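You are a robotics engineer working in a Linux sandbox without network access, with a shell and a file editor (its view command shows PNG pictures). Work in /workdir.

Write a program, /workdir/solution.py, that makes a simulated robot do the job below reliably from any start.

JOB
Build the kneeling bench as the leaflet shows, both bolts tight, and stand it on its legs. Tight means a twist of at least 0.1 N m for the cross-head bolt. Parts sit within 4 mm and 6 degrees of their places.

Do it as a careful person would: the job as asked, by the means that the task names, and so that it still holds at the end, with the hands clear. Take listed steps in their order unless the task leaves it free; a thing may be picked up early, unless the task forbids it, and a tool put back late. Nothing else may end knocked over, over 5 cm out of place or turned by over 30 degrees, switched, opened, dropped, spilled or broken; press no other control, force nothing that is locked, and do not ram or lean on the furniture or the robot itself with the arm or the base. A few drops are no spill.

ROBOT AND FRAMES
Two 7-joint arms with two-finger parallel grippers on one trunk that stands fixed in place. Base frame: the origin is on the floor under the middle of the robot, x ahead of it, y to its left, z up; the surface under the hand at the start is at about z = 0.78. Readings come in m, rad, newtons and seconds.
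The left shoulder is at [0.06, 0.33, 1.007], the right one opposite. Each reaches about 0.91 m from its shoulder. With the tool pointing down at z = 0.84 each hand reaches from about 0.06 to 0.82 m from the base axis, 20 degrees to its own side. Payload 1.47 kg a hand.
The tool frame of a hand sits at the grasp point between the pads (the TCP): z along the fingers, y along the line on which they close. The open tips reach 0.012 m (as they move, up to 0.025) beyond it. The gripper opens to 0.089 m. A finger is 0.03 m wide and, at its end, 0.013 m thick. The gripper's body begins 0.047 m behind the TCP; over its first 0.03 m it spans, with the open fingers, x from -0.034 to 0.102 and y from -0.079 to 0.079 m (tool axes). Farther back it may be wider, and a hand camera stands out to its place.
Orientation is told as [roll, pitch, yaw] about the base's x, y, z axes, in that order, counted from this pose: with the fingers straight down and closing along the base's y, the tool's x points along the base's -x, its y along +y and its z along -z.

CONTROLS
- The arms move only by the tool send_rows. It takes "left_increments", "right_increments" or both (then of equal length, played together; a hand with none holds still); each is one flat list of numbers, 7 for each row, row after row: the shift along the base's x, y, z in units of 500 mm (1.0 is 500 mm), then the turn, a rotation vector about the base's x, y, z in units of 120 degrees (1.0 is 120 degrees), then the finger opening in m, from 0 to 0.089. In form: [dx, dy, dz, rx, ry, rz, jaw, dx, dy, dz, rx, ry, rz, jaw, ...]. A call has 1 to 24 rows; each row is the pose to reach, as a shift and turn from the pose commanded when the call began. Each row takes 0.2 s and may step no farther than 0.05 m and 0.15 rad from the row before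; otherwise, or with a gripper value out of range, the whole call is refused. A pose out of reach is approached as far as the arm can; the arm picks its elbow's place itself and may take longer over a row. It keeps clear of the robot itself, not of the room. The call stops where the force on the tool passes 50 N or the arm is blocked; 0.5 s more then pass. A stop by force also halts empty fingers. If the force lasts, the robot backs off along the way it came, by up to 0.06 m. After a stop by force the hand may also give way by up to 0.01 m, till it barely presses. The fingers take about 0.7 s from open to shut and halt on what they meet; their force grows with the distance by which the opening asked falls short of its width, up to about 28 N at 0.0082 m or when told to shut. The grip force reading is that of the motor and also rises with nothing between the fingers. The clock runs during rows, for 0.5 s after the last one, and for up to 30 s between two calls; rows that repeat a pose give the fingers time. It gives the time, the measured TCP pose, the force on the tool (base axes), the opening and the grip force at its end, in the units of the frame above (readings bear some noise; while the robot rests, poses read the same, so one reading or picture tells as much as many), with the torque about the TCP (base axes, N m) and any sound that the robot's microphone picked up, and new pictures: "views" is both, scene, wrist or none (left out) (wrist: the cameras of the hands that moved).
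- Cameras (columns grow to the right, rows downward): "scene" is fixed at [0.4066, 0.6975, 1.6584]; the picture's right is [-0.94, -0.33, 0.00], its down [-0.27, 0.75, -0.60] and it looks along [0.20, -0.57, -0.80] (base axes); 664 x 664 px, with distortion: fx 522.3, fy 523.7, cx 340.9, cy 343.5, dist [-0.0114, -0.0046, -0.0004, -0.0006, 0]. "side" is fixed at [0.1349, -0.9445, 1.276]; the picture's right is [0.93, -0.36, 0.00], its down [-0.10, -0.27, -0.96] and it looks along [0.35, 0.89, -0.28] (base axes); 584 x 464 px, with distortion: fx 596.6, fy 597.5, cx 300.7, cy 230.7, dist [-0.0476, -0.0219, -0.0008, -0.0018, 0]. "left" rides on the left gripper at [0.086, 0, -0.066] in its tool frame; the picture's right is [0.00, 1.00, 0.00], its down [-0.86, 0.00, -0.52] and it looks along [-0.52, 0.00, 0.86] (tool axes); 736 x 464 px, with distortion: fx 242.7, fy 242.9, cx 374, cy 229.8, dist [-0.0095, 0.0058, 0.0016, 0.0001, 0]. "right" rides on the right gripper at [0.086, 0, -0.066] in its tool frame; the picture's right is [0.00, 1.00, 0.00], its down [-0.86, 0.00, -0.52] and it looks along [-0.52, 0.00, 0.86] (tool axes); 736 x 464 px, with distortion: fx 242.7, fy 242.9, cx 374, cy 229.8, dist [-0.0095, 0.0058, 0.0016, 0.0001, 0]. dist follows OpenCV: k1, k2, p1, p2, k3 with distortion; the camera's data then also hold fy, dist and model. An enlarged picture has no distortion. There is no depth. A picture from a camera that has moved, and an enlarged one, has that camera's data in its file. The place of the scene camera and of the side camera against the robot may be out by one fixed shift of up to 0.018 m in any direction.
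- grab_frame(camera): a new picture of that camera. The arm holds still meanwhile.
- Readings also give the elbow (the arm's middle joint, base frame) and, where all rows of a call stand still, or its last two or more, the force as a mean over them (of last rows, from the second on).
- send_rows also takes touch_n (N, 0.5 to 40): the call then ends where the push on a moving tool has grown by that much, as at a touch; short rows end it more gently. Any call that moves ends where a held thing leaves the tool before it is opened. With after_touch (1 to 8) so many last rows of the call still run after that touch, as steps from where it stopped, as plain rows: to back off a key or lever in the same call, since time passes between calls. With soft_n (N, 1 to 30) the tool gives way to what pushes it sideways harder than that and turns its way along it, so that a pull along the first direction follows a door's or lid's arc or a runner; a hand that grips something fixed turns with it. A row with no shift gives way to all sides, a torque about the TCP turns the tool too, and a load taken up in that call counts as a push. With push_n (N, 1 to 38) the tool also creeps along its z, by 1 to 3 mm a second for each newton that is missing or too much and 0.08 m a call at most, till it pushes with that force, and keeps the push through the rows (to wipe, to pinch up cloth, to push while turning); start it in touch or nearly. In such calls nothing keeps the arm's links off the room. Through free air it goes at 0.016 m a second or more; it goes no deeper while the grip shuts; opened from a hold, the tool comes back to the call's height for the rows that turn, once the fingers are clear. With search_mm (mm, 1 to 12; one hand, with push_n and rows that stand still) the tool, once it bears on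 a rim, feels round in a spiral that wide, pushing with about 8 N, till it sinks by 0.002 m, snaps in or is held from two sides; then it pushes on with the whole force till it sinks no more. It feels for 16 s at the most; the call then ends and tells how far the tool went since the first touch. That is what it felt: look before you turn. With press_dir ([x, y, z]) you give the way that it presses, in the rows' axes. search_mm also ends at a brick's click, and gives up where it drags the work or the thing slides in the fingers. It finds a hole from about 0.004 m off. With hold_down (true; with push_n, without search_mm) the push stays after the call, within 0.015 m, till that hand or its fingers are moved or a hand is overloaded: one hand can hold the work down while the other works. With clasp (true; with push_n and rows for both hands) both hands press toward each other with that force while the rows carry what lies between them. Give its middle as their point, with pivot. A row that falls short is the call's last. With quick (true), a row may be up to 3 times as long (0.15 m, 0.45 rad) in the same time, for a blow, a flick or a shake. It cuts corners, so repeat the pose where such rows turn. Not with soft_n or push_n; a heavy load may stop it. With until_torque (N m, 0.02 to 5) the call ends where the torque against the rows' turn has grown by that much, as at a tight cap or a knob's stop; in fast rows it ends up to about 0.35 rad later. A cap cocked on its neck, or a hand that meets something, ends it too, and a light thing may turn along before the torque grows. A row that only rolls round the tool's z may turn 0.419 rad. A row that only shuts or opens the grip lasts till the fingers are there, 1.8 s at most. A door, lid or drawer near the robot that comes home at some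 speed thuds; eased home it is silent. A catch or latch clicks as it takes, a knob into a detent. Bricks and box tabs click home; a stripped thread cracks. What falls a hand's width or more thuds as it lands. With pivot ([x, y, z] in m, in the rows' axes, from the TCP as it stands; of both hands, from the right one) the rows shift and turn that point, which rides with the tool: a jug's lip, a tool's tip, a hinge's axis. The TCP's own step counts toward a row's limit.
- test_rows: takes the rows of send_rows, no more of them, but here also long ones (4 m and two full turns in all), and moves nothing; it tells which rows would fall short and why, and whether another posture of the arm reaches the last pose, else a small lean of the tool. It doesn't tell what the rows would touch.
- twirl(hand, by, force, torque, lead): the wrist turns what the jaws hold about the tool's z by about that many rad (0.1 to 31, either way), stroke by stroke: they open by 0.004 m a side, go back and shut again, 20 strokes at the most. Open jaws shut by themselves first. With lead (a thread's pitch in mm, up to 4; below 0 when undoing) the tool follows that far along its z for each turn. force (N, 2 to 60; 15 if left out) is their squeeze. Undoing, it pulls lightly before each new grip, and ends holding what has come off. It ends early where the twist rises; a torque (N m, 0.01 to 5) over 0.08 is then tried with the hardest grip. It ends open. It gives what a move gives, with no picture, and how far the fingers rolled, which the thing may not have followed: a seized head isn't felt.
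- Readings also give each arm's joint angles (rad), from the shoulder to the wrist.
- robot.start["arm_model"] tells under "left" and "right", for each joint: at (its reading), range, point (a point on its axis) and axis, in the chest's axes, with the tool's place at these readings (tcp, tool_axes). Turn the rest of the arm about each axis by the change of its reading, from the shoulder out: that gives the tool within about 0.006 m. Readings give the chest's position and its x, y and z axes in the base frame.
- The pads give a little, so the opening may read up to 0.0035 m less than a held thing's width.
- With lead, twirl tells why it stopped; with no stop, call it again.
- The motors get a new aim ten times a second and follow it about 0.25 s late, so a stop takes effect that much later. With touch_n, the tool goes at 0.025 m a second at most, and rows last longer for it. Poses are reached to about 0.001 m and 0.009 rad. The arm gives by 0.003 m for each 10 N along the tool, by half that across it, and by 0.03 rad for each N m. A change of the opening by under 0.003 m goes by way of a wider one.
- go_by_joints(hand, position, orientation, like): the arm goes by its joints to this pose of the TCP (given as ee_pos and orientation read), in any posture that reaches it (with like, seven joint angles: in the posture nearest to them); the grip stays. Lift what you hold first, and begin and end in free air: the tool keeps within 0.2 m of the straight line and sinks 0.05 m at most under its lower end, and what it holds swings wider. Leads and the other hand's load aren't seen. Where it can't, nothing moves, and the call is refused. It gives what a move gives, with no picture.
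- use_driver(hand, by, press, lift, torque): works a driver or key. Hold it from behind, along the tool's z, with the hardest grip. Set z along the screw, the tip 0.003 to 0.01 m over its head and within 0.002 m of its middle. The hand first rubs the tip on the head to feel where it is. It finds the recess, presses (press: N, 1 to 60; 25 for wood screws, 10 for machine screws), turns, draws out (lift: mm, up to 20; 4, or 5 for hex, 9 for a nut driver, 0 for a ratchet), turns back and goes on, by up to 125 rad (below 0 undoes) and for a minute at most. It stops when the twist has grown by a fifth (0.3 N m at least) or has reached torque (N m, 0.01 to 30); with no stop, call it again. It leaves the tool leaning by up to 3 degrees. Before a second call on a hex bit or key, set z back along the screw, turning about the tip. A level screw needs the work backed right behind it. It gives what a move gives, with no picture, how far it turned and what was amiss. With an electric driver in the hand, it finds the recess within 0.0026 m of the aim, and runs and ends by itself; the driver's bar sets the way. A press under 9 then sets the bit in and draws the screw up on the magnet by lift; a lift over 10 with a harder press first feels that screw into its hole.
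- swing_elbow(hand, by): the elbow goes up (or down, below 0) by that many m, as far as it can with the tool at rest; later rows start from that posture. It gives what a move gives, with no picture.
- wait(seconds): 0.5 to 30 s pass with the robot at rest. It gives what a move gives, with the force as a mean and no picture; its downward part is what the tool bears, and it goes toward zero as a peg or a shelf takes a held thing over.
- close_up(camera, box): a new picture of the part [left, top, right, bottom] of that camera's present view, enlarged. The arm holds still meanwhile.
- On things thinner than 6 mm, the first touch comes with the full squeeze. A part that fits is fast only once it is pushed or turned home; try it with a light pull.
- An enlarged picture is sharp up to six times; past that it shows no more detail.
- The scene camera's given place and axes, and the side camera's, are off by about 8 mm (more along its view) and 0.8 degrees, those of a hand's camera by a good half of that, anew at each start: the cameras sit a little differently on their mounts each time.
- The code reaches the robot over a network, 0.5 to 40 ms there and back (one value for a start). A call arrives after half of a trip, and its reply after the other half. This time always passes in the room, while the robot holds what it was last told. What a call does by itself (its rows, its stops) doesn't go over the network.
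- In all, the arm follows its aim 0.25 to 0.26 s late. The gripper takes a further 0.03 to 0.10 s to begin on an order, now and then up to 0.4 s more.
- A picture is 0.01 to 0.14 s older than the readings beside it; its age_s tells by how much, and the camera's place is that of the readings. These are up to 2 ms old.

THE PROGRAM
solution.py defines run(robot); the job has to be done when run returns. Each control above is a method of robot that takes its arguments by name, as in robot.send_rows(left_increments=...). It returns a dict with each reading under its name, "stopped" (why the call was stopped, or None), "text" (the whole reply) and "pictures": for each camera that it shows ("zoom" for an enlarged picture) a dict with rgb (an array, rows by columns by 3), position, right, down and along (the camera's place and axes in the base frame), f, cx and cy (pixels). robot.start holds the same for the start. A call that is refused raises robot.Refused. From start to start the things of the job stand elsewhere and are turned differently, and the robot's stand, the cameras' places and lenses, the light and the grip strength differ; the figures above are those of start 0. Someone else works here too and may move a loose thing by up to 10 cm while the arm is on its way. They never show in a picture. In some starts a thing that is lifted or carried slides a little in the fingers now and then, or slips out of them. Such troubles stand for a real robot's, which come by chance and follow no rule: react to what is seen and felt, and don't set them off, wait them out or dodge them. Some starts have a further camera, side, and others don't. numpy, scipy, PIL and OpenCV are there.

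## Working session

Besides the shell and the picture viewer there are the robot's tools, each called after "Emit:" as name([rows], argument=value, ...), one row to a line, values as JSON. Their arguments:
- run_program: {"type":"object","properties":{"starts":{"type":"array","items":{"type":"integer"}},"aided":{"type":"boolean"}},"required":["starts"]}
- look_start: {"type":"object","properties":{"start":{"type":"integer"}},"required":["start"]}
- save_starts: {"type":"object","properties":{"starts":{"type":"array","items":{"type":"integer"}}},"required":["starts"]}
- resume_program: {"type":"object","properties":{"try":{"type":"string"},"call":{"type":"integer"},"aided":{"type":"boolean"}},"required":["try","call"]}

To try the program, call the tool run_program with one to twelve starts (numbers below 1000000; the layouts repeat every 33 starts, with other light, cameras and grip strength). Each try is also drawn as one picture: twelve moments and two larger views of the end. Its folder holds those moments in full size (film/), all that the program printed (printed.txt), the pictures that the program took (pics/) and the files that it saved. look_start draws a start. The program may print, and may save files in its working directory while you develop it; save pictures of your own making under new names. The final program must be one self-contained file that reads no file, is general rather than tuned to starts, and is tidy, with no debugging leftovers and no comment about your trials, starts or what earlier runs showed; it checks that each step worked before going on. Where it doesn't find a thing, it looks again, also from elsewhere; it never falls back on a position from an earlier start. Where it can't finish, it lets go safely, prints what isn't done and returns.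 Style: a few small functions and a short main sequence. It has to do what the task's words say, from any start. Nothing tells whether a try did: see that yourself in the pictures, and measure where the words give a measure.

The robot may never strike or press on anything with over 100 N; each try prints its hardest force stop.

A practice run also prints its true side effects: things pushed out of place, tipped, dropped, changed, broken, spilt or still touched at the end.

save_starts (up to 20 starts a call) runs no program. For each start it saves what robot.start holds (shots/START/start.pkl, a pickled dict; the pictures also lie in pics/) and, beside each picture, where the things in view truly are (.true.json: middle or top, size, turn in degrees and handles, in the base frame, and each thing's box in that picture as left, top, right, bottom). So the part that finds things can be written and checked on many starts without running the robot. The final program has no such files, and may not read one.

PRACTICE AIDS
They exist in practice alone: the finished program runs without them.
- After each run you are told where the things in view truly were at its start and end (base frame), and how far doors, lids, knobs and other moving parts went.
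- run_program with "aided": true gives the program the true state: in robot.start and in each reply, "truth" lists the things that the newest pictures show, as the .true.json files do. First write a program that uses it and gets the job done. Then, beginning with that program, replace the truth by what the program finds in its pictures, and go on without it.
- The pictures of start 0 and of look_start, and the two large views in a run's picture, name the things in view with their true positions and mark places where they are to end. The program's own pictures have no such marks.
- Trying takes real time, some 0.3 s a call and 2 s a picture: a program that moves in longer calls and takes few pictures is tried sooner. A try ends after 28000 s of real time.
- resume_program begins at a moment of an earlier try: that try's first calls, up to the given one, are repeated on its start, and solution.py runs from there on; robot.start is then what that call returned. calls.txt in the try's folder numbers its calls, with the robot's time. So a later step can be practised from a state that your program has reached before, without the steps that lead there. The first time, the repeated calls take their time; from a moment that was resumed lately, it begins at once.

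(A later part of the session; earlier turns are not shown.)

```bash
cd /workdir && cat src/f_sight.py
```

```text
# ---------------------------------------------------------------- finding things

CELL = 0.0002


def ring_mean(image, outer, inner=0.0):
    """For each cell of a patch, the mean over a ring round it."""
    n = int(outer / CELL) + 2
    r = np.hypot(*np.mgrid[-n:n + 1, -n:n + 1])
    weights = np.clip(outer / CELL - r + 0.5, 0, 1) * (np.clip(r - inner / CELL + 0.5, 0, 1) if inner else 1)
    return cv2.filter2D(image, -1, (weights / weights.sum()).astype(np.float32))


def peak(score, near, reach):
    """The point within reach, to a fraction of a cell, at which a patch round a point is greatest; and that value."""
    rim = len(score) // 2 - round(reach / CELL)
    i, j = np.add(np.unravel_index(np.argmax(score[rim:-rim, rim:-rim]), np.array(score.shape) - 2 * rim), rim)
    fine = [0.5 * (a - c) / min(a - 2 * b + c, -1e-9) for a, b, c in (score[i - 1:i + 2, j], score[i, j - 1:j + 2])]
    return near + [*((np.array([i, j]) + np.clip(fine, -1, 1) - len(score) // 2) * CELL), 0], score[i, j]


def patch(view, near, reach):
    """The colours on a level grid round a point."""
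    colours = view.sample(view.rgb.astype(np.float32), grid(flat(near), reach + 0.009, CELL))
    return np.where(np.isnan(colours), np.median(view.rgb, axis=(0, 1)).astype(np.float32), colours)


def find_insert(view, near, reach):
    """A brass ring round a dark hole, within reach of a point; gives the point and the match."""
    red, green, blue = patch(view, near, reach).transpose(2, 0, 1)
    light, yellow = np.log(red + green + blue + 30), (green - blue) / (red + 20)
    ring = ring_mean(yellow, 0.0064, 0.0048) - ring_mean(yellow, 0.0080, 0.0064)
    dark = ring_mean(light, 0.0062, 0.0042) - ring_mean(light, 0.0027)
    return peak(ring * np.clip(dark, 0, 0.6) / 0.6, near, reach)


def find_head(view, near):
    """The bright steel rim of a bolt's head close to a point; gives the point and the match."""
    steel = np.log(patch(view, near, 0.012) + 6) @ np.float32([-1, 0, 2])
    return peak(ring_mean(steel, 0.0051, 0.0036) - ring_mean(steel, 0.0067, 0.0051), near, 0.012)


def find_hole(view, near):
    """The dark hole in the tool block close to a point; gives the point and the match."""
    light = np.log(patch(view, near, 0.02).sum(2) + 30)
    return peak(ring_mean(light, 0.0075, 0.005) - ring_mean(light, 0.004), near, 0.02)


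def meeting(views, finder, near, least):
    """The point, close to another, at which the rays meet on which several views show a feature."""
    rays = [(np.eye(3) - np.outer(*[unit(point - view.camera.p)] * 2), point)
            for view in views for point, match in [finder(view, near)] if match > least]
    if len(rays) > 1:
        point = np.linalg.solve(sum(across for across, _ in rays), sum(across @ point for across, point in rays))
        if abs(point[2] - near[2]) < 0.015:
            return point
    raise Trouble("the place for the driver's tip is not to be seen")


def look_down(rig, point):
    """A wide and an enlarged picture of the table round a point, by the hand that has a load or else the nearer one."""
    hand = min(rig.hands, key=lambda hand: length(point - hand.shoulder) - bool(hand.held))
    tool = tool_down(at_height(point, 1.15), heading(point - hand.shoulder), 0.54)
    if hand.held:
        tool = Pose(at_height(point, 1.19), hand.pose.R)
    tool = hand.drawn_in(tool + -0.04 * at_height(tool.x, 0), 0.03)
    if strain(hand, [tool], hand.jaw, hand.obstacles(hand)) < np.inf:
        travel(hand, tool)
    return [hand.look(), hand.look(at_height(point, TABLE) + 0.04 * unit(at_height(hand.pose.x, 0)), 0.2)]


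def find(rig, views, part, rests, area, half):
    """Search an area for a part, with more pictures from other places for as long as it does not show."""
    for spot in ((0, 0), (0.5, 0.3), (-0.5, 0.3), (0.4, -0.4), (-0.4, -0.4), None):
        if search(rig, views, part, rests, area, half):
            return
        if spot:
            views += look_down(rig, area @ [*np.multiply(spot, half), 0])
    raise Trouble(f"the {part.kind.name} is not to be seen")


def see_inserts(hand, reach):
    """The view, the place on the seat and the point in the room of each insert that the hand sees."""
    seat, seen = hand.rig.seat, []
    for insert in INSERTS:
        view = hand.look(seat.pose @ insert, 0.025)
        point, match = find_insert(view, seat.pose @ insert, reach)
        blockers = np.concatenate([part.boxes for part in hand.rig.parts if part is not seat])
        if match > 0.03 and view.shows(point + 0.008 * np.array([X, -X, Y, -Y]), blockers).all():
            seen.append((view, insert, point))
    return seen


def calibrate(hand):
    """Find how the hand's camera sits on its mount, and the seat, from several views of the two inserts."""
    seat, seen = hand.rig.seat, []

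    def errors(x):
        pose = flat([x[6], x[7], SEAT_TOP + x[9]], x[8])
        for view, _, _ in seen:
            view.adjust(x[:6])
        misses = [1000 * (view.pixels(pose @ insert) - pixel) / view.f for view, insert, pixel in seen]
        return np.r_[np.ravel(misses), 1500 * x[9], 100 * x[:3], 70 * x[3:6]]

    for along, height, yaw in ((0.15, 0.27, 0), (-0.15, 0.27, 0), (0, 0.25, -1.3 * hand.sign),
                               (0, 0.05, -1.35), (0, 0.05, 1.35)):
        pose = tool_down(seat.pose @ [along * hand.sign, 0, height], heading(-seat.pose.y) + yaw)
        if height < 0.1 and strain(hand, [pose], OPEN, hand.rig.boxes()) == np.inf:
            continue
        travel(hand, hand.drawn_in(pose))
        seen += [(view, insert, view.pixels(point)) for view, insert, point in see_inserts(hand, 0.022)]
        if len(seen) < 2:
            raise Trouble("the seat's inserts are not to be seen")
        start = np.r_[hand.fix, seat.pose.p[:2], heading(seat.pose.x), 0]
        result = least_squares(errors, start, x_scale=0.001, loss="soft_l1", f_scale=2.0)
        hand.fix = result.x[:6]
        seat.put(flat([*result.x[6:8], SEAT_TOP], result.x[8]))


def find_seat(rig):
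    views = [hand.look() for hand in rig.hands]
    for hand in rig.hands:
        hand.move(hand.drawn_in(hand.pose.at_height(max(hand.pose.p[2], 1.1))))
    seat = Part(SEAT, rig.front)
    find(rig, views, seat, [seat.pose], rig.front, (0.45, 0.25))
    rig.parts.append(seat)
    rig.front = seat.pose
    for hand in rig.hands[::-1]:
        calibrate(hand)


def survey(rig):
    """Find all the other things, which stand behind and beside the seat."""
    spots = ((0.38, 0.0), (0.28, -0.2), (0.14, -0.2), (0.03, -0.12), (-0.16, -0.15))
    views = [view for spot in spots for view in look_down(rig, rig.front @ [*spot, 0])]
    for kind, height in ((MAT, TABLE), (POWER_DRIVER, DRIVER_TIP), (DRIVER, DRIVER_TIP), (LEG, LEG_FOOT), (LEG, LEG_FOOT),
                         (BAR, TABLE + 0.009), (BOLT, TABLE + 0.039), (BOLT, TABLE + 0.039)):
        part = Part(kind, flat(UP * height))
        find(rig, views, part, [part.pose], rig.front @ Pose([0.1, -0.2, 0]), (0.45, 0.32))
        rig.parts.append(part)
    left, right = sorted((leg.pose.p for leg in rig.all(LEG)), key=lambda point: -point @ rig.front.x)
    driver, beside = rig.one(DRIVER), rig.one(POWER_DRIVER).pose.p
    rig.parts += [Part(HOLDER, flat(at_height(left + 0.06 * unit(right - left), TABLE), heading(right - left))),
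                  Part(TOOL_BLOCK, flat(at_height((driver.pose.p + beside) / 2, TABLE), heading(beside - driver.pose.p))),
                  Part(SHAFT, driver.pose)]
    rig.one(SHAFT).put(driver.pose, driver)
    rig.driver_home = driver.pose


# ---------------------------------------------------------------- keeping track of things

def belongs(rig, part):
    """Whether a part is where the leaflet puts it on the seat; for the bar, at least through one leg."""
    local = rig.seat.pose.inv @ part.pose
    if part.kind is LEG:
        foot = np.array([LEG.lead, np.negative(LEG.lead)])
        return any(length(local @ foot - foot - slot).max() < 0.007 for slot in SLOTS) and local.z[2] > 0.98
    if part.kind is BAR and abs(local.x[0]) > 0.98:
        to_legs = (SLOTS[:, 0] - local.p[0]) / local.x[0]
        return any(abs(far) < 0.19 and length((local @ (far * X) - UP * MORTISE)[1:]) < 0.009 for far in to_legs)
    return part.kind is BOLT and length(local.p - INSERTS - UP * 0.035).min() < 0.007 and local.z[2] > 0.95


def find_in_bench(rig, views, part, reach, least):
    """Try the poses that a part can keep in the bench, within reach of its last place; true if it is in one."""
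    seat, before = rig.seat, part.pose
    nests = [seat.pose @ nest for nest in part.kind.nests if length(seat.pose @ nest.p - before.p) < reach]
    play = np.r_[shifts(seat.pose.x * (0.007 if part.kind is BAR else 0.002), seat.pose.y * 0.002), turns(UP * 0.015)]
    doubt = lambda nest: 0.2 * (part.kind is BOLT and part.fitted and abs(nest.p[2] - before.p[2]) > 0.007)
    match, number = likeliest(rig, views, part, [(nest, play, doubt(nest)) for nest in nests or [before]])
    if match < least:
        part.put(before, part.carrier)
    else:
        part.put(nests[number] if nests and part.kind is LEG else part.pose)
        part.put(part.pose, seat if belongs(rig, part) else None)
    return match >= least


def locate(rig, part, views=()):
    """Find a part that has left its place, however it has come to rest nearby."""
    part.lost, area = True, flat(part.middle, heading(rig.front.x))
    views = [*views, *(view for side in (0.07, -0.07) for view in look_down(rig, area @ (side * X)))]
    if not (part.kind.nests and find_in_bench(rig, views, part, 0.1, SURE + 0.08)):
        rests = [flat(yaw=heading(part.pose.x)) @ rest for rest in part.kind.rests]
        find(rig, views, part, [part.pose] + rests, area, 0.2)
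        if part.kind is not SEAT:
            likeliest(rig, views, part, [(part.pose, level_motions(0.003, 0.003 / part.size), 0),
                                         (part.pose, all_motions(0.015, 0.02 / part.size), 0.05)])
        part.put(part.pose, rig.seat if belongs(rig, part) else None)
    part.lost = False


def sight(hand, part):
    """Check the place of a part from above its grip."""
    views = [hand.look(), hand.look(corners_of(part.boxes), 0.02)]
    spin = 0 if part.kind.turns > 4 and part.pose.z[2] > 0.9 else min(0.2, 0.014 / part.size)
    if refit(hand.rig, views, part, level_motions(0.012, spin), 10) < SURE:
        locate(hand.rig, part, views)


def sight_held(hand):
    """See whether the held part has slid down or turned between the pads."""
    part, tool = hand.held, hand.pose
    (across, down, pitch), before, pads, up = part.kind.slip, part.pose, tool @ (0.012 * UP), way_up(tool)
    views = [hand.look(), hand.look(before @ [part.kind.lead, np.multiply(part.kind.lead, (1, -1, 1))], 0.04)]
    play = np.r_[shifts(tool.y * 0.002), turns(tool.x * 0.015, tool.z * 0.015)]
    step = min(pitch, 0.007 / length(before @ part.kind.lead - pads))
    slips = np.r_[shifts(up * down, cross(tool.y, up) * across), turns(tool.y * step), play / 3]
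    doubt = 0.09 if part.kind is LEG or part.kind is BOLT else 0.02  # these two show little of their pitch
    starts = [(before, play, 0), (before, np.r_[slips[:1], play / 2], 0.03)]
    starts += [(before.turned(tool.y * k * step, pads), slips, doubt) for k in range(-int(pitch / step), int(pitch / step) + 1)]
    match, slid = likeliest(hand.rig, views, part, starts, pads)
    motion = part.pose @ before.inv if slid else Pose()
    shift, swing = motion @ pads - pads, turn_vector(motion.R) @ tool.y
    part.put(before.turned(tool.y * swing, pads) + (shift - (shift @ tool.y) * tool.y), hand)
    if match < 0.38:
        part.lost = True
        raise Trouble(f"the {part.kind.name} has turned in the fingers")


def seat_stays(hand):
    """Whether the seat still looks best where it is thought to be."""
    rig, views = hand.rig, [hand.look()]
    here, near = (fit(rig, views, [rig.seat] + rig.fitted(LEG), level_motions(reach, 5 * reach), rig.seat.middle)[1]
                  for reach in (0.001, 0.012))
    return here > max(near - 0.04, SURE - 0.05)


def sight_seat(hand, views):
    """Check the seat's place by its outline and, where they show, by its inserts."""
    rig, seat = hand.rig, hand.rig.seat
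    motion, match, _ = fit(rig, views, [seat] + rig.fitted(LEG), level_motions(0.01, 0.05), seat.middle, 10)
    if match < SURE:
        return locate(rig, seat, views)
    seat.put(motion @ seat.pose)
    seen = see_inserts(hand, 0.005)
    if len(seen) == 2:
        seat.put(flat(at_height((seen[0][2] + seen[1][2]) / 2, SEAT_TOP), heading(seen[1][2] - seen[0][2])))
    elif seen:
        seat.put(seat.pose + (seen[0][2] - seat.pose @ seen[0][1]))


def inspect(hand, kind=None):
    """Look the work over from above: where the seat is, and whether the parts of a kind sit as they should."""
    rig, seat = hand.rig, hand.rig.seat
    for _ in range(3):
        before = seat.pose
        tool = tool_down(before @ [0.02 * hand.sign, 0.03, 0.27], heading(-before.y), 0.25)
        travel(hand, hand.drawn_in(Pose(tool.p + UP * 0.07, hand.pose.R) if hand.held else tool))
        views = [hand.look(), hand.look(before @ (INSERTS + UP * 0.03), 0.03)]
        sight_seat(hand, views)
        if seat.pose.near(before, 0.012):
            break
    for part in rig.fitted(kind):
        if not find_in_bench(rig, views, part, 0.04, SURE):
            locate(rig, part, views)


def sight_bit(hand):
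    """Three pictures from side to side round the held driver's tip, which show its bit against a changing ground."""
    rig, driver, tool, views = hand.rig, hand.held, hand.pose, []
    for side in (-0.038, 0.038, 0):
        hand.move(hand.drawn_in(tool + (side * tool.y - 0.012 * at_height(tool.x, 0)), 0.002))
        views.append(hand.look(driver.pose.p, 0.055))
    blend = copy.copy(views[-1])
    blend.colours = np.median([view.colours for view in views], axis=0)
    motion, match, _ = fit(rig, [blend], rig.all(SHAFT), turns(tool.y * 0.05, tool.x * 0.02), hand.pose.p, toned=True)
    if match > 0.2:
        driver.put(motion @ driver.pose, hand)
    return views


def sight_bolt(hand, bolt):
    bolt.put(Pose(meeting(sight_bit(hand), find_head, bolt.pose.p, 0.5) + UP * 0.0018, bolt.pose.R), hand.rig.seat)
```

```bash
cd /workdir && cat src/g_steps.py
```

```text
# ---------------------------------------------------------------- picking up and putting in

def approach(rig, part, plan_for, rise):
    """Bring the best hand over a part, looking again until the part is where it was thought to be."""
    for _ in range(5):
        plan = plan_for()
        if plan.hand is None:
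            raise Trouble(f"no hand can get at the {part.kind.name}")
        if plan.hand is part.carrier:
            return plan
        expected, tool = plan.ways[0][0], plan.ways[0][0] @ plan.grip.pose
        part.put(expected, part.carrier)
        plan.hand.jaw = plan.grip.jaw
        travel(plan.hand, tool + way_up(tool) * rise)
        above = plan.hand.pose
        if not part.fitted:
            sight(plan.hand, part)
        if part.pose.near(expected, 0.008) and plan.hand.pose.near(above, 0.002):
            return plan
    raise Trouble(f"the {part.kind.name} does not stay in its place")


def close_on(hand, part, grip):
    """Go down to a grip and shut the fingers, which centre the part between them."""
    goal, hand.wide = part.pose @ grip.pose, grip.jaw
    up = way_up(goal)
    hand.settle(goal + up * (up @ (hand.pose.p - goal.p)))
    if hand.move(goal + up * 0.002, 0.025, touch_n=6):
        raise Trouble(f"the fingers met something above the {part.kind.name}")
    hand.settle(goal)
    hand.grip(0)
    if not -0.004 < hand.opening - grip.width < 0.003:
        raise Trouble(f"the fingers did not close on the {part.kind.name}")
    error = goal.p - hand.pose.p
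    part.put(hand.pose @ grip.pose.inv + (error - (error @ goal.y) * goal.y), hand)


def pick(rig, part, plan_for, rise, lift):
    plan = approach(rig, part, plan_for, rise)
    if part.fitted:
        raise Trouble(f"the {part.kind.name} is in the bench already")
    if not part.carrier:
        close_on(plan.hand, part, plan.grip)
        plan.hand.shift(UP * lift, 0.05)
    sight_held(plan.hand)
    return plan


def bring(hand, place):
    """Carry the held part to a place in the seat's frame, and check both the seat and the hold once more there."""
    seat = hand.rig.seat
    travel(hand, seat.pose @ place @ hand.held.local.inv)
    if not seat_stays(hand):
        inspect(hand)
        travel(hand, seat.pose @ place @ hand.held.local.inv)
    sight_held(hand)


def insert(hand, goal, way, depth, offsets, force, firm):
    """Feel the held part into an opening that begins so deep before a goal; on the rim, try a little aside."""
    part, lead = hand.held, hand.held.kind.lead
    to_go = lambda: (goal @ lead - part.pose @ lead) @ way
    if hand.move((goal + -way * (depth + 0.003)) @ part.local.inv, 0.025, part.pose @ lead, touch_n=2 * force):
        raise Trouble(f"the {part.kind.name} met something early")
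    for offset in offsets:
        before = goal + (offset - way * (depth + 0.003))
        hand.settle(before @ part.local.inv, before @ lead)
        hand.shift(way * (to_go() - depth + 0.0075), 0.015, touch_n=force)
        if to_go() < depth - 0.0045:
            hand.shift(way * (to_go() + 0.001), 0.025, touch_n=firm)
            if to_go() < max(0.004, 0.15 * depth):
                return
        hand.shift(way * (to_go() - depth - 0.003))
    raise Trouble(f"the {part.kind.name} does not go in")


def let_go(hand, pose, carrier, retreat):
    """Open the fingers on a part that now rests in a pose, and draw them away."""
    part = hand.held
    hand.grip(hand.wide)
    part.put(pose, carrier)
    hand.shift(retreat)


def relay(rig, part, grips, spots, plan_from):
    """Set a part down on the seat, at the spot from which it can best be taken anew."""
    seat = rig.seat
    plan_to = lambda spot: choose(rig, part, grips, 0.06, upright_ways(part, seat.pose @ spot, 0.05))

    def cost(spot):
        total = crowding(rig, part, seat.pose @ spot + UP * 0.012)
        for plan in (plan_to, lambda spot: plan_from(seat.pose @ spot)):
            total += plan(spot).cost if total < np.inf else 0
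        return total

    spot = min(spots, key=cost)
    plan = pick(rig, part, lambda: plan_to(spot), 0.06, 0.03)
    hand, spot = plan.hand, seat.pose.inv @ plan.ways[1][0]
    bring(hand, spot + UP * 0.025)
    hand.move((seat.pose @ spot + -UP * 0.006) @ part.local.inv, 0.025, touch_n=3)
    let_go(hand, seat.pose @ spot, None, -0.05 * hand.pose.z)


def around(a, b, count):
    """Offsets in steps of two vectors, nearest first."""
    steps = sorted(itertools.product(range(-3, 4), repeat=2), key=lambda step: np.hypot(step[0], 1.1 * step[1]))
    return [i * a + j * b for i, j in steps[:1] + steps[:count]]


def moves(rig, kind, places, plan_for):
    """Parts of a kind with their places on the seat, one pair after the other until all are fitted."""
    for _ in range(6):
        parts = [part for part in rig.all(kind) if not part.fitted]
        free = [place for place in places if all(length(place - part.local.p) > 0.03 for part in rig.fitted(kind))]
        if not parts:
            return
        cost = {(i, j): min(plan_for(part, place).cost, 1e3) for i, part in enumerate(parts) for j, place in enumerate(free)}
        pairs = min((list(enumerate(order)) for order in itertools.permutations(range(len(free)), len(parts))),
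                    key=lambda pairs: sum(map(cost.get, pairs)))
        i, j = min(pairs, key=lambda pair: (not parts[pair[0]].carrier, parts[pair[0]].pose.z[2] > 0.9, cost[pair]))
        yield parts[i], free[j]
    raise Trouble(f"a {kind.name} does not stay in its place")


# ---------------------------------------------------------------- the legs

def corner_grip(side, yaw, lean):
    """A slanting grip over one of the leg's top corners, which also suits a leg that stands on its side."""
    tool = tool_down((0, 0.065 * side, 0.165 - 0.009 * side), yaw, -side * np.sign(yaw) * lean)
    return Grip(tool + 0.03 * tool.z, 8 * lean ** 2, 0.018, 0.04)


ACROSS = (np.pi / 2, -np.pi / 2)
LEG_GRIPS = ([pinch(UP * depth, yaw, lean, 0.018, 0.04) for yaw in ACROSS
              for depth, lean in ((0.117, 0), (0.12, 0.15), (0.124, 0.3), (0.12, -0.15), (0.124, -0.3), (0.13, 0.45))]
             + [corner_grip(side, yaw, lean) for side in (-1, 1) for yaw in ACROSS for lean in (0.65, 0.8, 0.95)])
MORTISE_GRIPS = [pinch(-0.005 * UP, yaw, way * np.pi / 4, 0.022, 0.029, -way * FINGER_HALF,
                       Pose(0.011 * UP, turn(Y * face))) for face in ACROSS for yaw in ACROSS for way in (-1, 1)]


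def lower_leg(hand, goal):
    """Feel one corner of the tipped leg into its slot, draw it to the slot's end and let the other corner follow."""
    leg, tip = hand.held, goal.x * 0.08
    tipped = (goal + (0.005 * UP - 0.007 * goal.y)).turned(-tip, goal @ LEG.lead)
    insert(hand, tipped, -UP, 0.007, [k * 0.0006 * goal.x for k in (0, 1, -1, 0, 2, -2, 3, -3)], 3.5, 5)
    hand.shift(0.011 * goal.y, 0.015, touch_n=2.5)
    corner = leg.pose @ LEG.lead
    if not hand.move(leg.pose.turned(tip, corner) @ leg.local.inv, 0.025, corner, touch_n=3.5):
        hand.shift(UP * (goal.p[2] - leg.pose.p[2]), 0.015, touch_n=3.5)
    hand.grip(0.025)


def set_legs(rig):
    """Both legs go into their slots with the tall edge away from the robot; one that lies flat is first set on edge."""
    seat = rig.seat
    plan_for = lambda leg, slot, source=None: choose(rig, leg, LEG_GRIPS, 0.075,
                                                     upright_ways(leg, seat.pose @ Pose(slot), 0.075), source=source)
    on_edge = [flat([x, 0, 0.065], yaw) @ Pose(R=turn(X * side)) @ Pose(-0.08 * UP)
               for x in (-0.05, 0.05) for yaw in np.arange(8) * np.pi / 4 for side in ACROSS]
    for leg, slot in moves(rig, LEG, SLOTS, plan_for):
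        if plan_for(leg, slot).hand is None:
            relay(rig, leg, MORTISE_GRIPS, on_edge, lambda source: plan_for(leg, slot, source))
        hand = pick(rig, leg, lambda: plan_for(leg, slot), 0.075, 0.031).hand
        bring(hand, Pose(slot + UP * 0.042))
        lower_leg(hand, seat.pose @ Pose(slot))
        let_go(hand, seat.pose @ Pose(slot), seat, UP * 0.075)
        inspect(hand, LEG)


# ---------------------------------------------------------------- the locking bar

def bar_grips(offsets, sides, leans):
    grips = [pinch(np.array([offset, 0, -0.0055]), side, lean, 0.036, 0.046)
             for offset in offsets for side in sides for lean in leans]
    return [grip._replace(cost=grip.cost + 30 * abs(grip.pose.p[0] - offsets[0])) for grip in grips]


TAIL_GRIPS = bar_grips([-0.1], [np.pi], [-0.18])


def slide_bar(hand, end, along):
    """Push the held bar along its mortise, with a new start wherever it rubs."""
    for _ in range(4):
        if not hand.move(hand.rig.seat.pose @ in_mortise(end, along) @ hand.held.local.inv, 0.025, touch_n=2.5):
            return


def leave_bar(hand, end):
    seat = hand.rig.seat
    let_go(hand, seat.pose @ bar_rests(end, -end * (seat.pose.inv @ hand.held.pose.p)[0]), seat, UP * 0.06)
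    inspect(hand, BAR)


def thread_bar(hand, end, touching):
    """Feel the held bar's nose into the mortise that it is about to touch."""
    entered = hand.rig.seat.pose @ in_mortise(end, touching + 0.014)
    sight_held(hand)
    insert(hand, entered, entered.x, 0.014, around(0.003 * UP, 0.003 * entered.y, 5), 2.5, 2.5)


def start_bar(rig):
    """Push the bar through the first leg; if no hand can do that at once, lay it across the seat first."""
    seat, bar = rig.seat, rig.one(BAR)

    def plan_for(source=None):
        lanes = [[seat.pose @ in_mortise(end, along) for along in (FIRST_LEG - 0.02, THROUGH)] for end in (-1, 1)]
        return choose(rig, bar, TAIL_GRIPS, 0.06, [lane for lane in lanes if crowding(rig, bar, lane[0]) < np.inf],
                      source=source)

    if plan_for().cost > (1e3 if bar.carrier else 8):
        relay(rig, bar, bar_grips((0, -0.04, -0.08, -0.11, -0.135), (0, np.pi), (0, 0.2, -0.2, 0.35)),
              [flat([0, y, 0.009], yaw) for y in (0.025, 0.045) for yaw in (0.85, 1.0, 1.15, np.pi / 2, -1.0)], plan_for)
    plan = pick(rig, bar, plan_for, 0.06, 0.025)
    hand, end = plan.hand, np.sign((seat.pose.inv @ plan.ways[1][0]).p[0])
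    travel(hand, plan.ways[1][0] @ bar.local.inv)
    thread_bar(hand, end, FIRST_LEG)
    slide_bar(hand, end, THROUGH)
    leave_bar(hand, end)


def draw_bar(rig):
    """One stroke that brings the threaded bar nearer to its place, by a grip between the legs where there is room."""
    seat, bar = rig.seat, rig.one(BAR)
    if bar.local.p[0] * bar.local.x[0] > 0.01:
        bar.put(bar.alike(bar.pose)[1], seat)
    end = -np.sign(bar.local.x[0])
    along = -end * bar.local.p[0]
    goal = min(along + 0.118, 0.0 if along > THROUGH - 0.005 else SECOND_LEG - 0.01)
    middle = -(along + goal) / 2
    grips = bar_grips([middle + 0.026], [np.pi], [0]) + bar_grips([middle - 0.026], [0], [0])
    if along < THROUGH - 0.04:
        goal, grips = THROUGH, TAIL_GRIPS
    plan = approach(rig, bar, lambda: choose(rig, bar, grips, 0.06, [[seat.pose @ in_mortise(end, goal)]]), 0.06)
    hand = plan.hand
    close_on(hand, bar, plan.grip)
    hand.settle(seat.pose @ in_mortise(end, along) @ bar.local.inv)
    if along < SECOND_LEG + 0.004 < goal:
        slide_bar(hand, end, SECOND_LEG - 0.008)
        thread_bar(hand, end, SECOND_LEG)
    slide_bar(hand, end, goal)
    if goal == 0 and length(bar.pose.p - seat.pose @ in_mortise(end, goal).p) < 0.004:
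        hand.settle(seat.pose @ bar_rests(end, goal) @ bar.local.inv + UP * 0.0005)
    leave_bar(hand, end)


def fit_bar(rig):
    """The bar goes through both legs until its holes lie over the inserts."""
    bar = rig.one(BAR)
    for _ in range(8):
        holes = np.sort(bar.local @ BAR_HOLES, axis=0) - INSERTS
        if rig.fitted(BOLT) or (bar.fitted and np.abs(holes[:, 0]).max() < 0.0012 and np.abs(holes[:, 1]).max() < 0.002):
            return
        (draw_bar if bar.fitted else start_bar)(rig)
    raise Trouble("the bar's holes do not come over the inserts")


# ---------------------------------------------------------------- the bolts

BOLT_GRIPS = [pinch(-0.0075 * UP, 0, lean, 0.011, 0.024, -0.018 * lean) for lean in (0, 0.15, 0.3, 0.45)]
DRIVER_GRIPS = [pinch(UP * 0.138, 0, lean, 0.028, 0.05, -0.028 * lean) for lean in (0, 0.15, 0.3, 0.45, 0.6)]
TWIST = 0.2


def set_bolts(rig):
    """Both bolts go through the bar's holes onto the inserts."""
    seat = rig.seat
    holes = [at_height(hole, BOLT_LOOSE) for hole in rig.one(BAR).local @ BAR_HOLES]
    plan_for = lambda bolt, hole: choose(rig, bolt, BOLT_GRIPS, 0.05, upright_ways(bolt, seat.pose @ Pose(hole), 0.05))
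    for bolt, hole in moves(rig, BOLT, holes, plan_for):
        plan = pick(rig, bolt, lambda: plan_for(bolt, hole), 0.05, 0.03)
        hand, place = plan.hand, seat.pose.inv @ plan.ways[1][0]
        bring(hand, place + UP * 0.04)
        insert(hand, seat.pose @ place, -UP, 0.0295, around(0.0008 * X, 0.0008 * Y, 13), 2.5, 4)
        let_go(hand, seat.pose @ place, seat, UP * 0.05)
        inspect(hand, BOLT)


def rolling(hand, goal, spin):
    """Poses that roll the held driver about its tip; a tool that only rolls may take longer steps."""
    poses = glide(hand.pose, goal, 0.25, spin, hand.held.pose.p)
    only_rolls = all(length(a.p - b.p) < 0.0008 and length(a.z - b.z) < 0.01 for a, b in zip(poses, poses[1:]))
    return poses[::-2][::-1] if only_rolls else poses


def turn_driver(hand, angle, **options):
    """Press the held driver down and turn it clockwise."""
    poses = rolling(hand, hand.pose.turned(-UP * angle, hand.held.pose.p), -angle)
    return hand.follow([hand.pose] * 2 + poses + poses[-1:], push_n=12, press_dir=list(-UP), **options)


def draw_tight(hand):
    """Turn on in small steps until the twist is reached, then ease back so that the tip comes free; true if it was."""
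    twist = lambda: (hand.read("moment") + cross(hand.pose.p - hand.held.pose.p, hand.read("force")))[2]
    for _ in range(10):
        if twist() < TWIST:
            turn_driver(hand, 0.07)
    tight = twist() >= TWIST
    for _ in range(6):
        if twist() > 0.05:
            turn_driver(hand, -0.04)
    return tight


def screw(hand, head):
    """Half turns with the driver from a pose on a bolt's head, for as long as the bolt sinks; true once it is tight."""
    driver, heights, tight = hand.held, [head.p[2] - 0.003], False
    while not tight and (len(heights) < 6 or (heights[-5] - heights[-1] > 0.0007 and len(heights) < 20)):
        above = head.at_height(driver.pose.p[2]) @ driver.local.inv
        hand.follow(rolling(hand, above, hand.spin_to(above)))
        hand.settle(above, above @ driver.local.p)
        if not hand.shift(UP * (heights[-1] - 0.005 - driver.pose.p[2]), 0.025, touch_n=3):
            break
        tight = turn_driver(hand, np.pi, until_torque=0.12) and draw_tight(hand)
        heights.append(driver.pose.p[2])
        hand.shift(UP * 0.011, 0.06)
    hand.shift(UP * (head.p[2] + 0.03 - driver.pose.p[2]), 0.05)
    return tight


def drive(hand, bolt):
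    """Drive a bolt until the twist is felt and its head is seen to bear on the bar."""
    yaw = heading(hand.held.pose.x)
    sight_bolt(hand, bolt)
    for offset in around(0.002 * unit(at_height(hand.pose.x, 0)), 0.0018 * hand.pose.y, 5):
        tight = screw(hand, flat(bolt.pose.p + offset, yaw))
        sight_held(hand)
        sight_bolt(hand, bolt)
        if tight and bolt.local.p[2] < BOLT_TIGHT + 0.0022:
            return
    raise Trouble("a bolt does not draw tight")


def put_driver_back(rig):
    driver = rig.one(DRIVER)
    plan = pick(rig, driver, lambda: choose(rig, driver, DRIVER_GRIPS, 0.06, upright_ways(driver, rig.driver_home, 0.09)),
                0.06, 0.04)
    hand, home = plan.hand, plan.ways[1][0]
    travel(hand, (home + UP * 0.09) @ driver.local.inv)
    sight_held(hand)
    hole = meeting(sight_bit(hand), find_hole, home @ (0.064 * UP), 0.25)
    rig.driver_home = home = Pose(at_height(hole, DRIVER_TIP), home.R)
    insert(hand, home, -UP, 0.064, around(0.002 * X, 0.002 * Y, 13), 3.5, 5)
    let_go(hand, home, None, UP * 0.075)
    sight(hand, driver)


def tighten(rig):
    """The hand driver draws both bolts tight and goes back into its block."""
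    driver = rig.one(DRIVER)
    over = lambda bolt: [[pose @ flat(yaw=-k * np.pi / 4) for k in range(5)] for pose in driver.alike(flat(bolt.pose.p))]
    at_home = lambda: not driver.carrier and length(driver.middle - rig.driver_home @ DRIVER.boxes[0][0]) < 0.015
    if not at_home():
        put_driver_back(rig)
    loose = [bolt for bolt in rig.all(BOLT) if bolt not in rig.tight]
    loose.sort(key=lambda bolt: -length(bolt.pose.p - rig.driver_home.p))
    while loose:
        plan = pick(rig, driver, lambda: choose(rig, driver, DRIVER_GRIPS, 0.085, *map(over, loose)), 0.075, 0.085)
        bring(plan.hand, rig.seat.pose.inv @ plan.ways[1][0] + UP * 0.03)
        drive(plan.hand, loose[0])
        rig.tight.append(loose.pop(0))
    if not at_home():
        put_driver_back(rig)
    if not at_home():
        raise Trouble("the driver does not stand in its block")


# ---------------------------------------------------------------- turning the bench over

BAR_ROLL_GRIPS = [pinch(UP * 0.0035, yaw, lean, 0.036, 0.058) for yaw in (0, np.pi) for lean in (0, 0.2, -0.2)]
EDGE_ROLL_GRIPS = [pinch(-UP * depth, yaw, lean, 0.02, 0.042, frame=Pose([0, -0.08, -0.01], turn(X * np.pi / 2)))
                   ._replace(cost=3 * lean ** 2) for yaw in (0, np.pi)
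                   for depth, lean in ((0.056, 0), (0.05, 0.25), (0.05, -0.25), (0.044, 0.5), (0.044, -0.5))]


def can_follow(hand, poses):
    sparse = [poses[round(k)] for k in np.linspace(0, len(poses) - 1, 24)]
    return "every row is in reach" in hand.rig.robot.test_rows(**hand.rows(sparse))["text"]


def roll_poses(seat, shift, yaw, start, end):
    """The seat's poses from one angle to another, just clear of the table; the place shifts and turns early on."""
    base = seat.pose @ rolled(start).inv
    early = np.clip(np.linspace(0, 4, 29), 0, 1)
    angles = np.interp(np.arange(29), [4 * (length(shift) > 0), 28], [start, end])
    return [base @ flat(share * shift, share * yaw) @ rolled(angle, 0.007) for share, angle in zip(early, angles)]


def roll_options(rig, start, end, grips, back):
    """Ways to roll the bench from one angle to another that touch nothing: cost, hand, grip and where it goes."""
    bench, others = rig.riders(rig.seat), rig.boxes(rig.seat)[1:]
    for along, across, yaw in itertools.product((0, 0.04, -0.04, 0.07), (0, -0.02, -0.04, 0.02), (0, 0.15, -0.15)):
        shift = np.array([along, across, 0])
        poses = roll_poses(rig.seat, shift, yaw, start, end)[::4]
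        free = gaps(np.concatenate([placed(bench, pose) for pose in poses[1:]]), others)
        if free.min() < 0.004:
            continue
        for hand, grip in itertools.product(rig.hands, grips):
            tool = [pose @ grip.pose for pose in poses]
            tool += [tool[0] + UP * 0.08, tool[-1] @ Pose(-UP * back)]
            reach = min(hand.spare_reach(pose) for pose in tool)
            room = gaps(np.concatenate([hand.boxes(pose, 0.05) for pose in tool]), others)
            if reach > 0.005 and room.min() > 0.004:
                cost = grip.cost + (0.03 / reach) ** 2 + np.sum((0.01 / free) ** 2) + (hand.roll(tool[0]) / 2.3) ** 4
                yield cost + 12 * length(shift) + 100 * max(across, 0) + 5 * abs(yaw), hand, grip, shift, yaw


def way_out(hand, pose, back):
    """Poses that draw the open fingers back off the bench, and then up while they swing to point down."""
    free = pose @ Pose(-UP * back)
    return glide(pose, free, 0.05) + glide(free, hand.drawn_in(tool_down(at_height(free.p, TRAVEL), tool_yaw(free))), 0.12)


def plan_roll(rig, start, end, grips, back):
    """The best way to roll the bench that the arm can follow; its ways are the seat's pose and where the bench goes."""
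    for hand in rig.hands:
        park(hand)
    for cost, hand, grip, shift, yaw in sorted(roll_options(rig, start, end, grips, back), key=first)[:80]:
        hand.jaw = grip.jaw
        tool = [pose @ grip.pose for pose in roll_poses(rig.seat, shift, yaw, start, end)]
        if can_follow(hand, route(hand, tool[0] + UP * 0.08) + tool + way_out(hand, tool[-1], back + 0.015)):
            return Plan(cost, hand, grip, [[rig.seat.pose], (shift, yaw)])
    raise Trouble("no hand can turn the bench")


def roll_bench(rig, start, end, short, grips, back):
    """Lift the bench a little, roll it from one resting angle almost to the next, set it down and look at it."""
    seat = rig.seat
    _, hand, grip, (_, (shift, yaw)) = approach(rig, seat, lambda: plan_roll(rig, start, end - short, grips, back), 0.08)
    path, rests = roll_poses(seat, shift, yaw, start, end - short), seat.pose @ rolled(start).inv @ flat(shift, yaw) @ rolled(end)
    close_on(hand, seat, grip)
    hand.settle(path[0] @ seat.local.inv)
    hand.follow([pose @ seat.local.inv for pose in path[1:]])
    hand.shift(-UP * 0.03, 0.02, touch_n=6)
    hand.grip(hand.wide)
    seat.put(rests)
    hand.follow(way_out(hand, hand.pose, back))
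    views = look_down(rig, seat.middle)
    if refit(rig, views, seat, level_motions(0.025, 0.08), 11) < SURE:
        locate(rig, seat, views)


def stand_up(rig):
    """Two quarter turns toward the robot: by the bar onto its side, then by the seat's edge onto its legs."""
    for _ in range(5):
        if rig.seat.pose.z[2] > 0.5:
            roll_bench(rig, 0, ON_SIDE, 0.05, BAR_ROLL_GRIPS, 0.04)
        elif rig.seat.pose.z[2] > -0.5:
            roll_bench(rig, ON_SIDE, STANDING, 0.015, EDGE_ROLL_GRIPS, 0.065)
        else:
            return
    raise Trouble("the bench does not stay on its legs")
```

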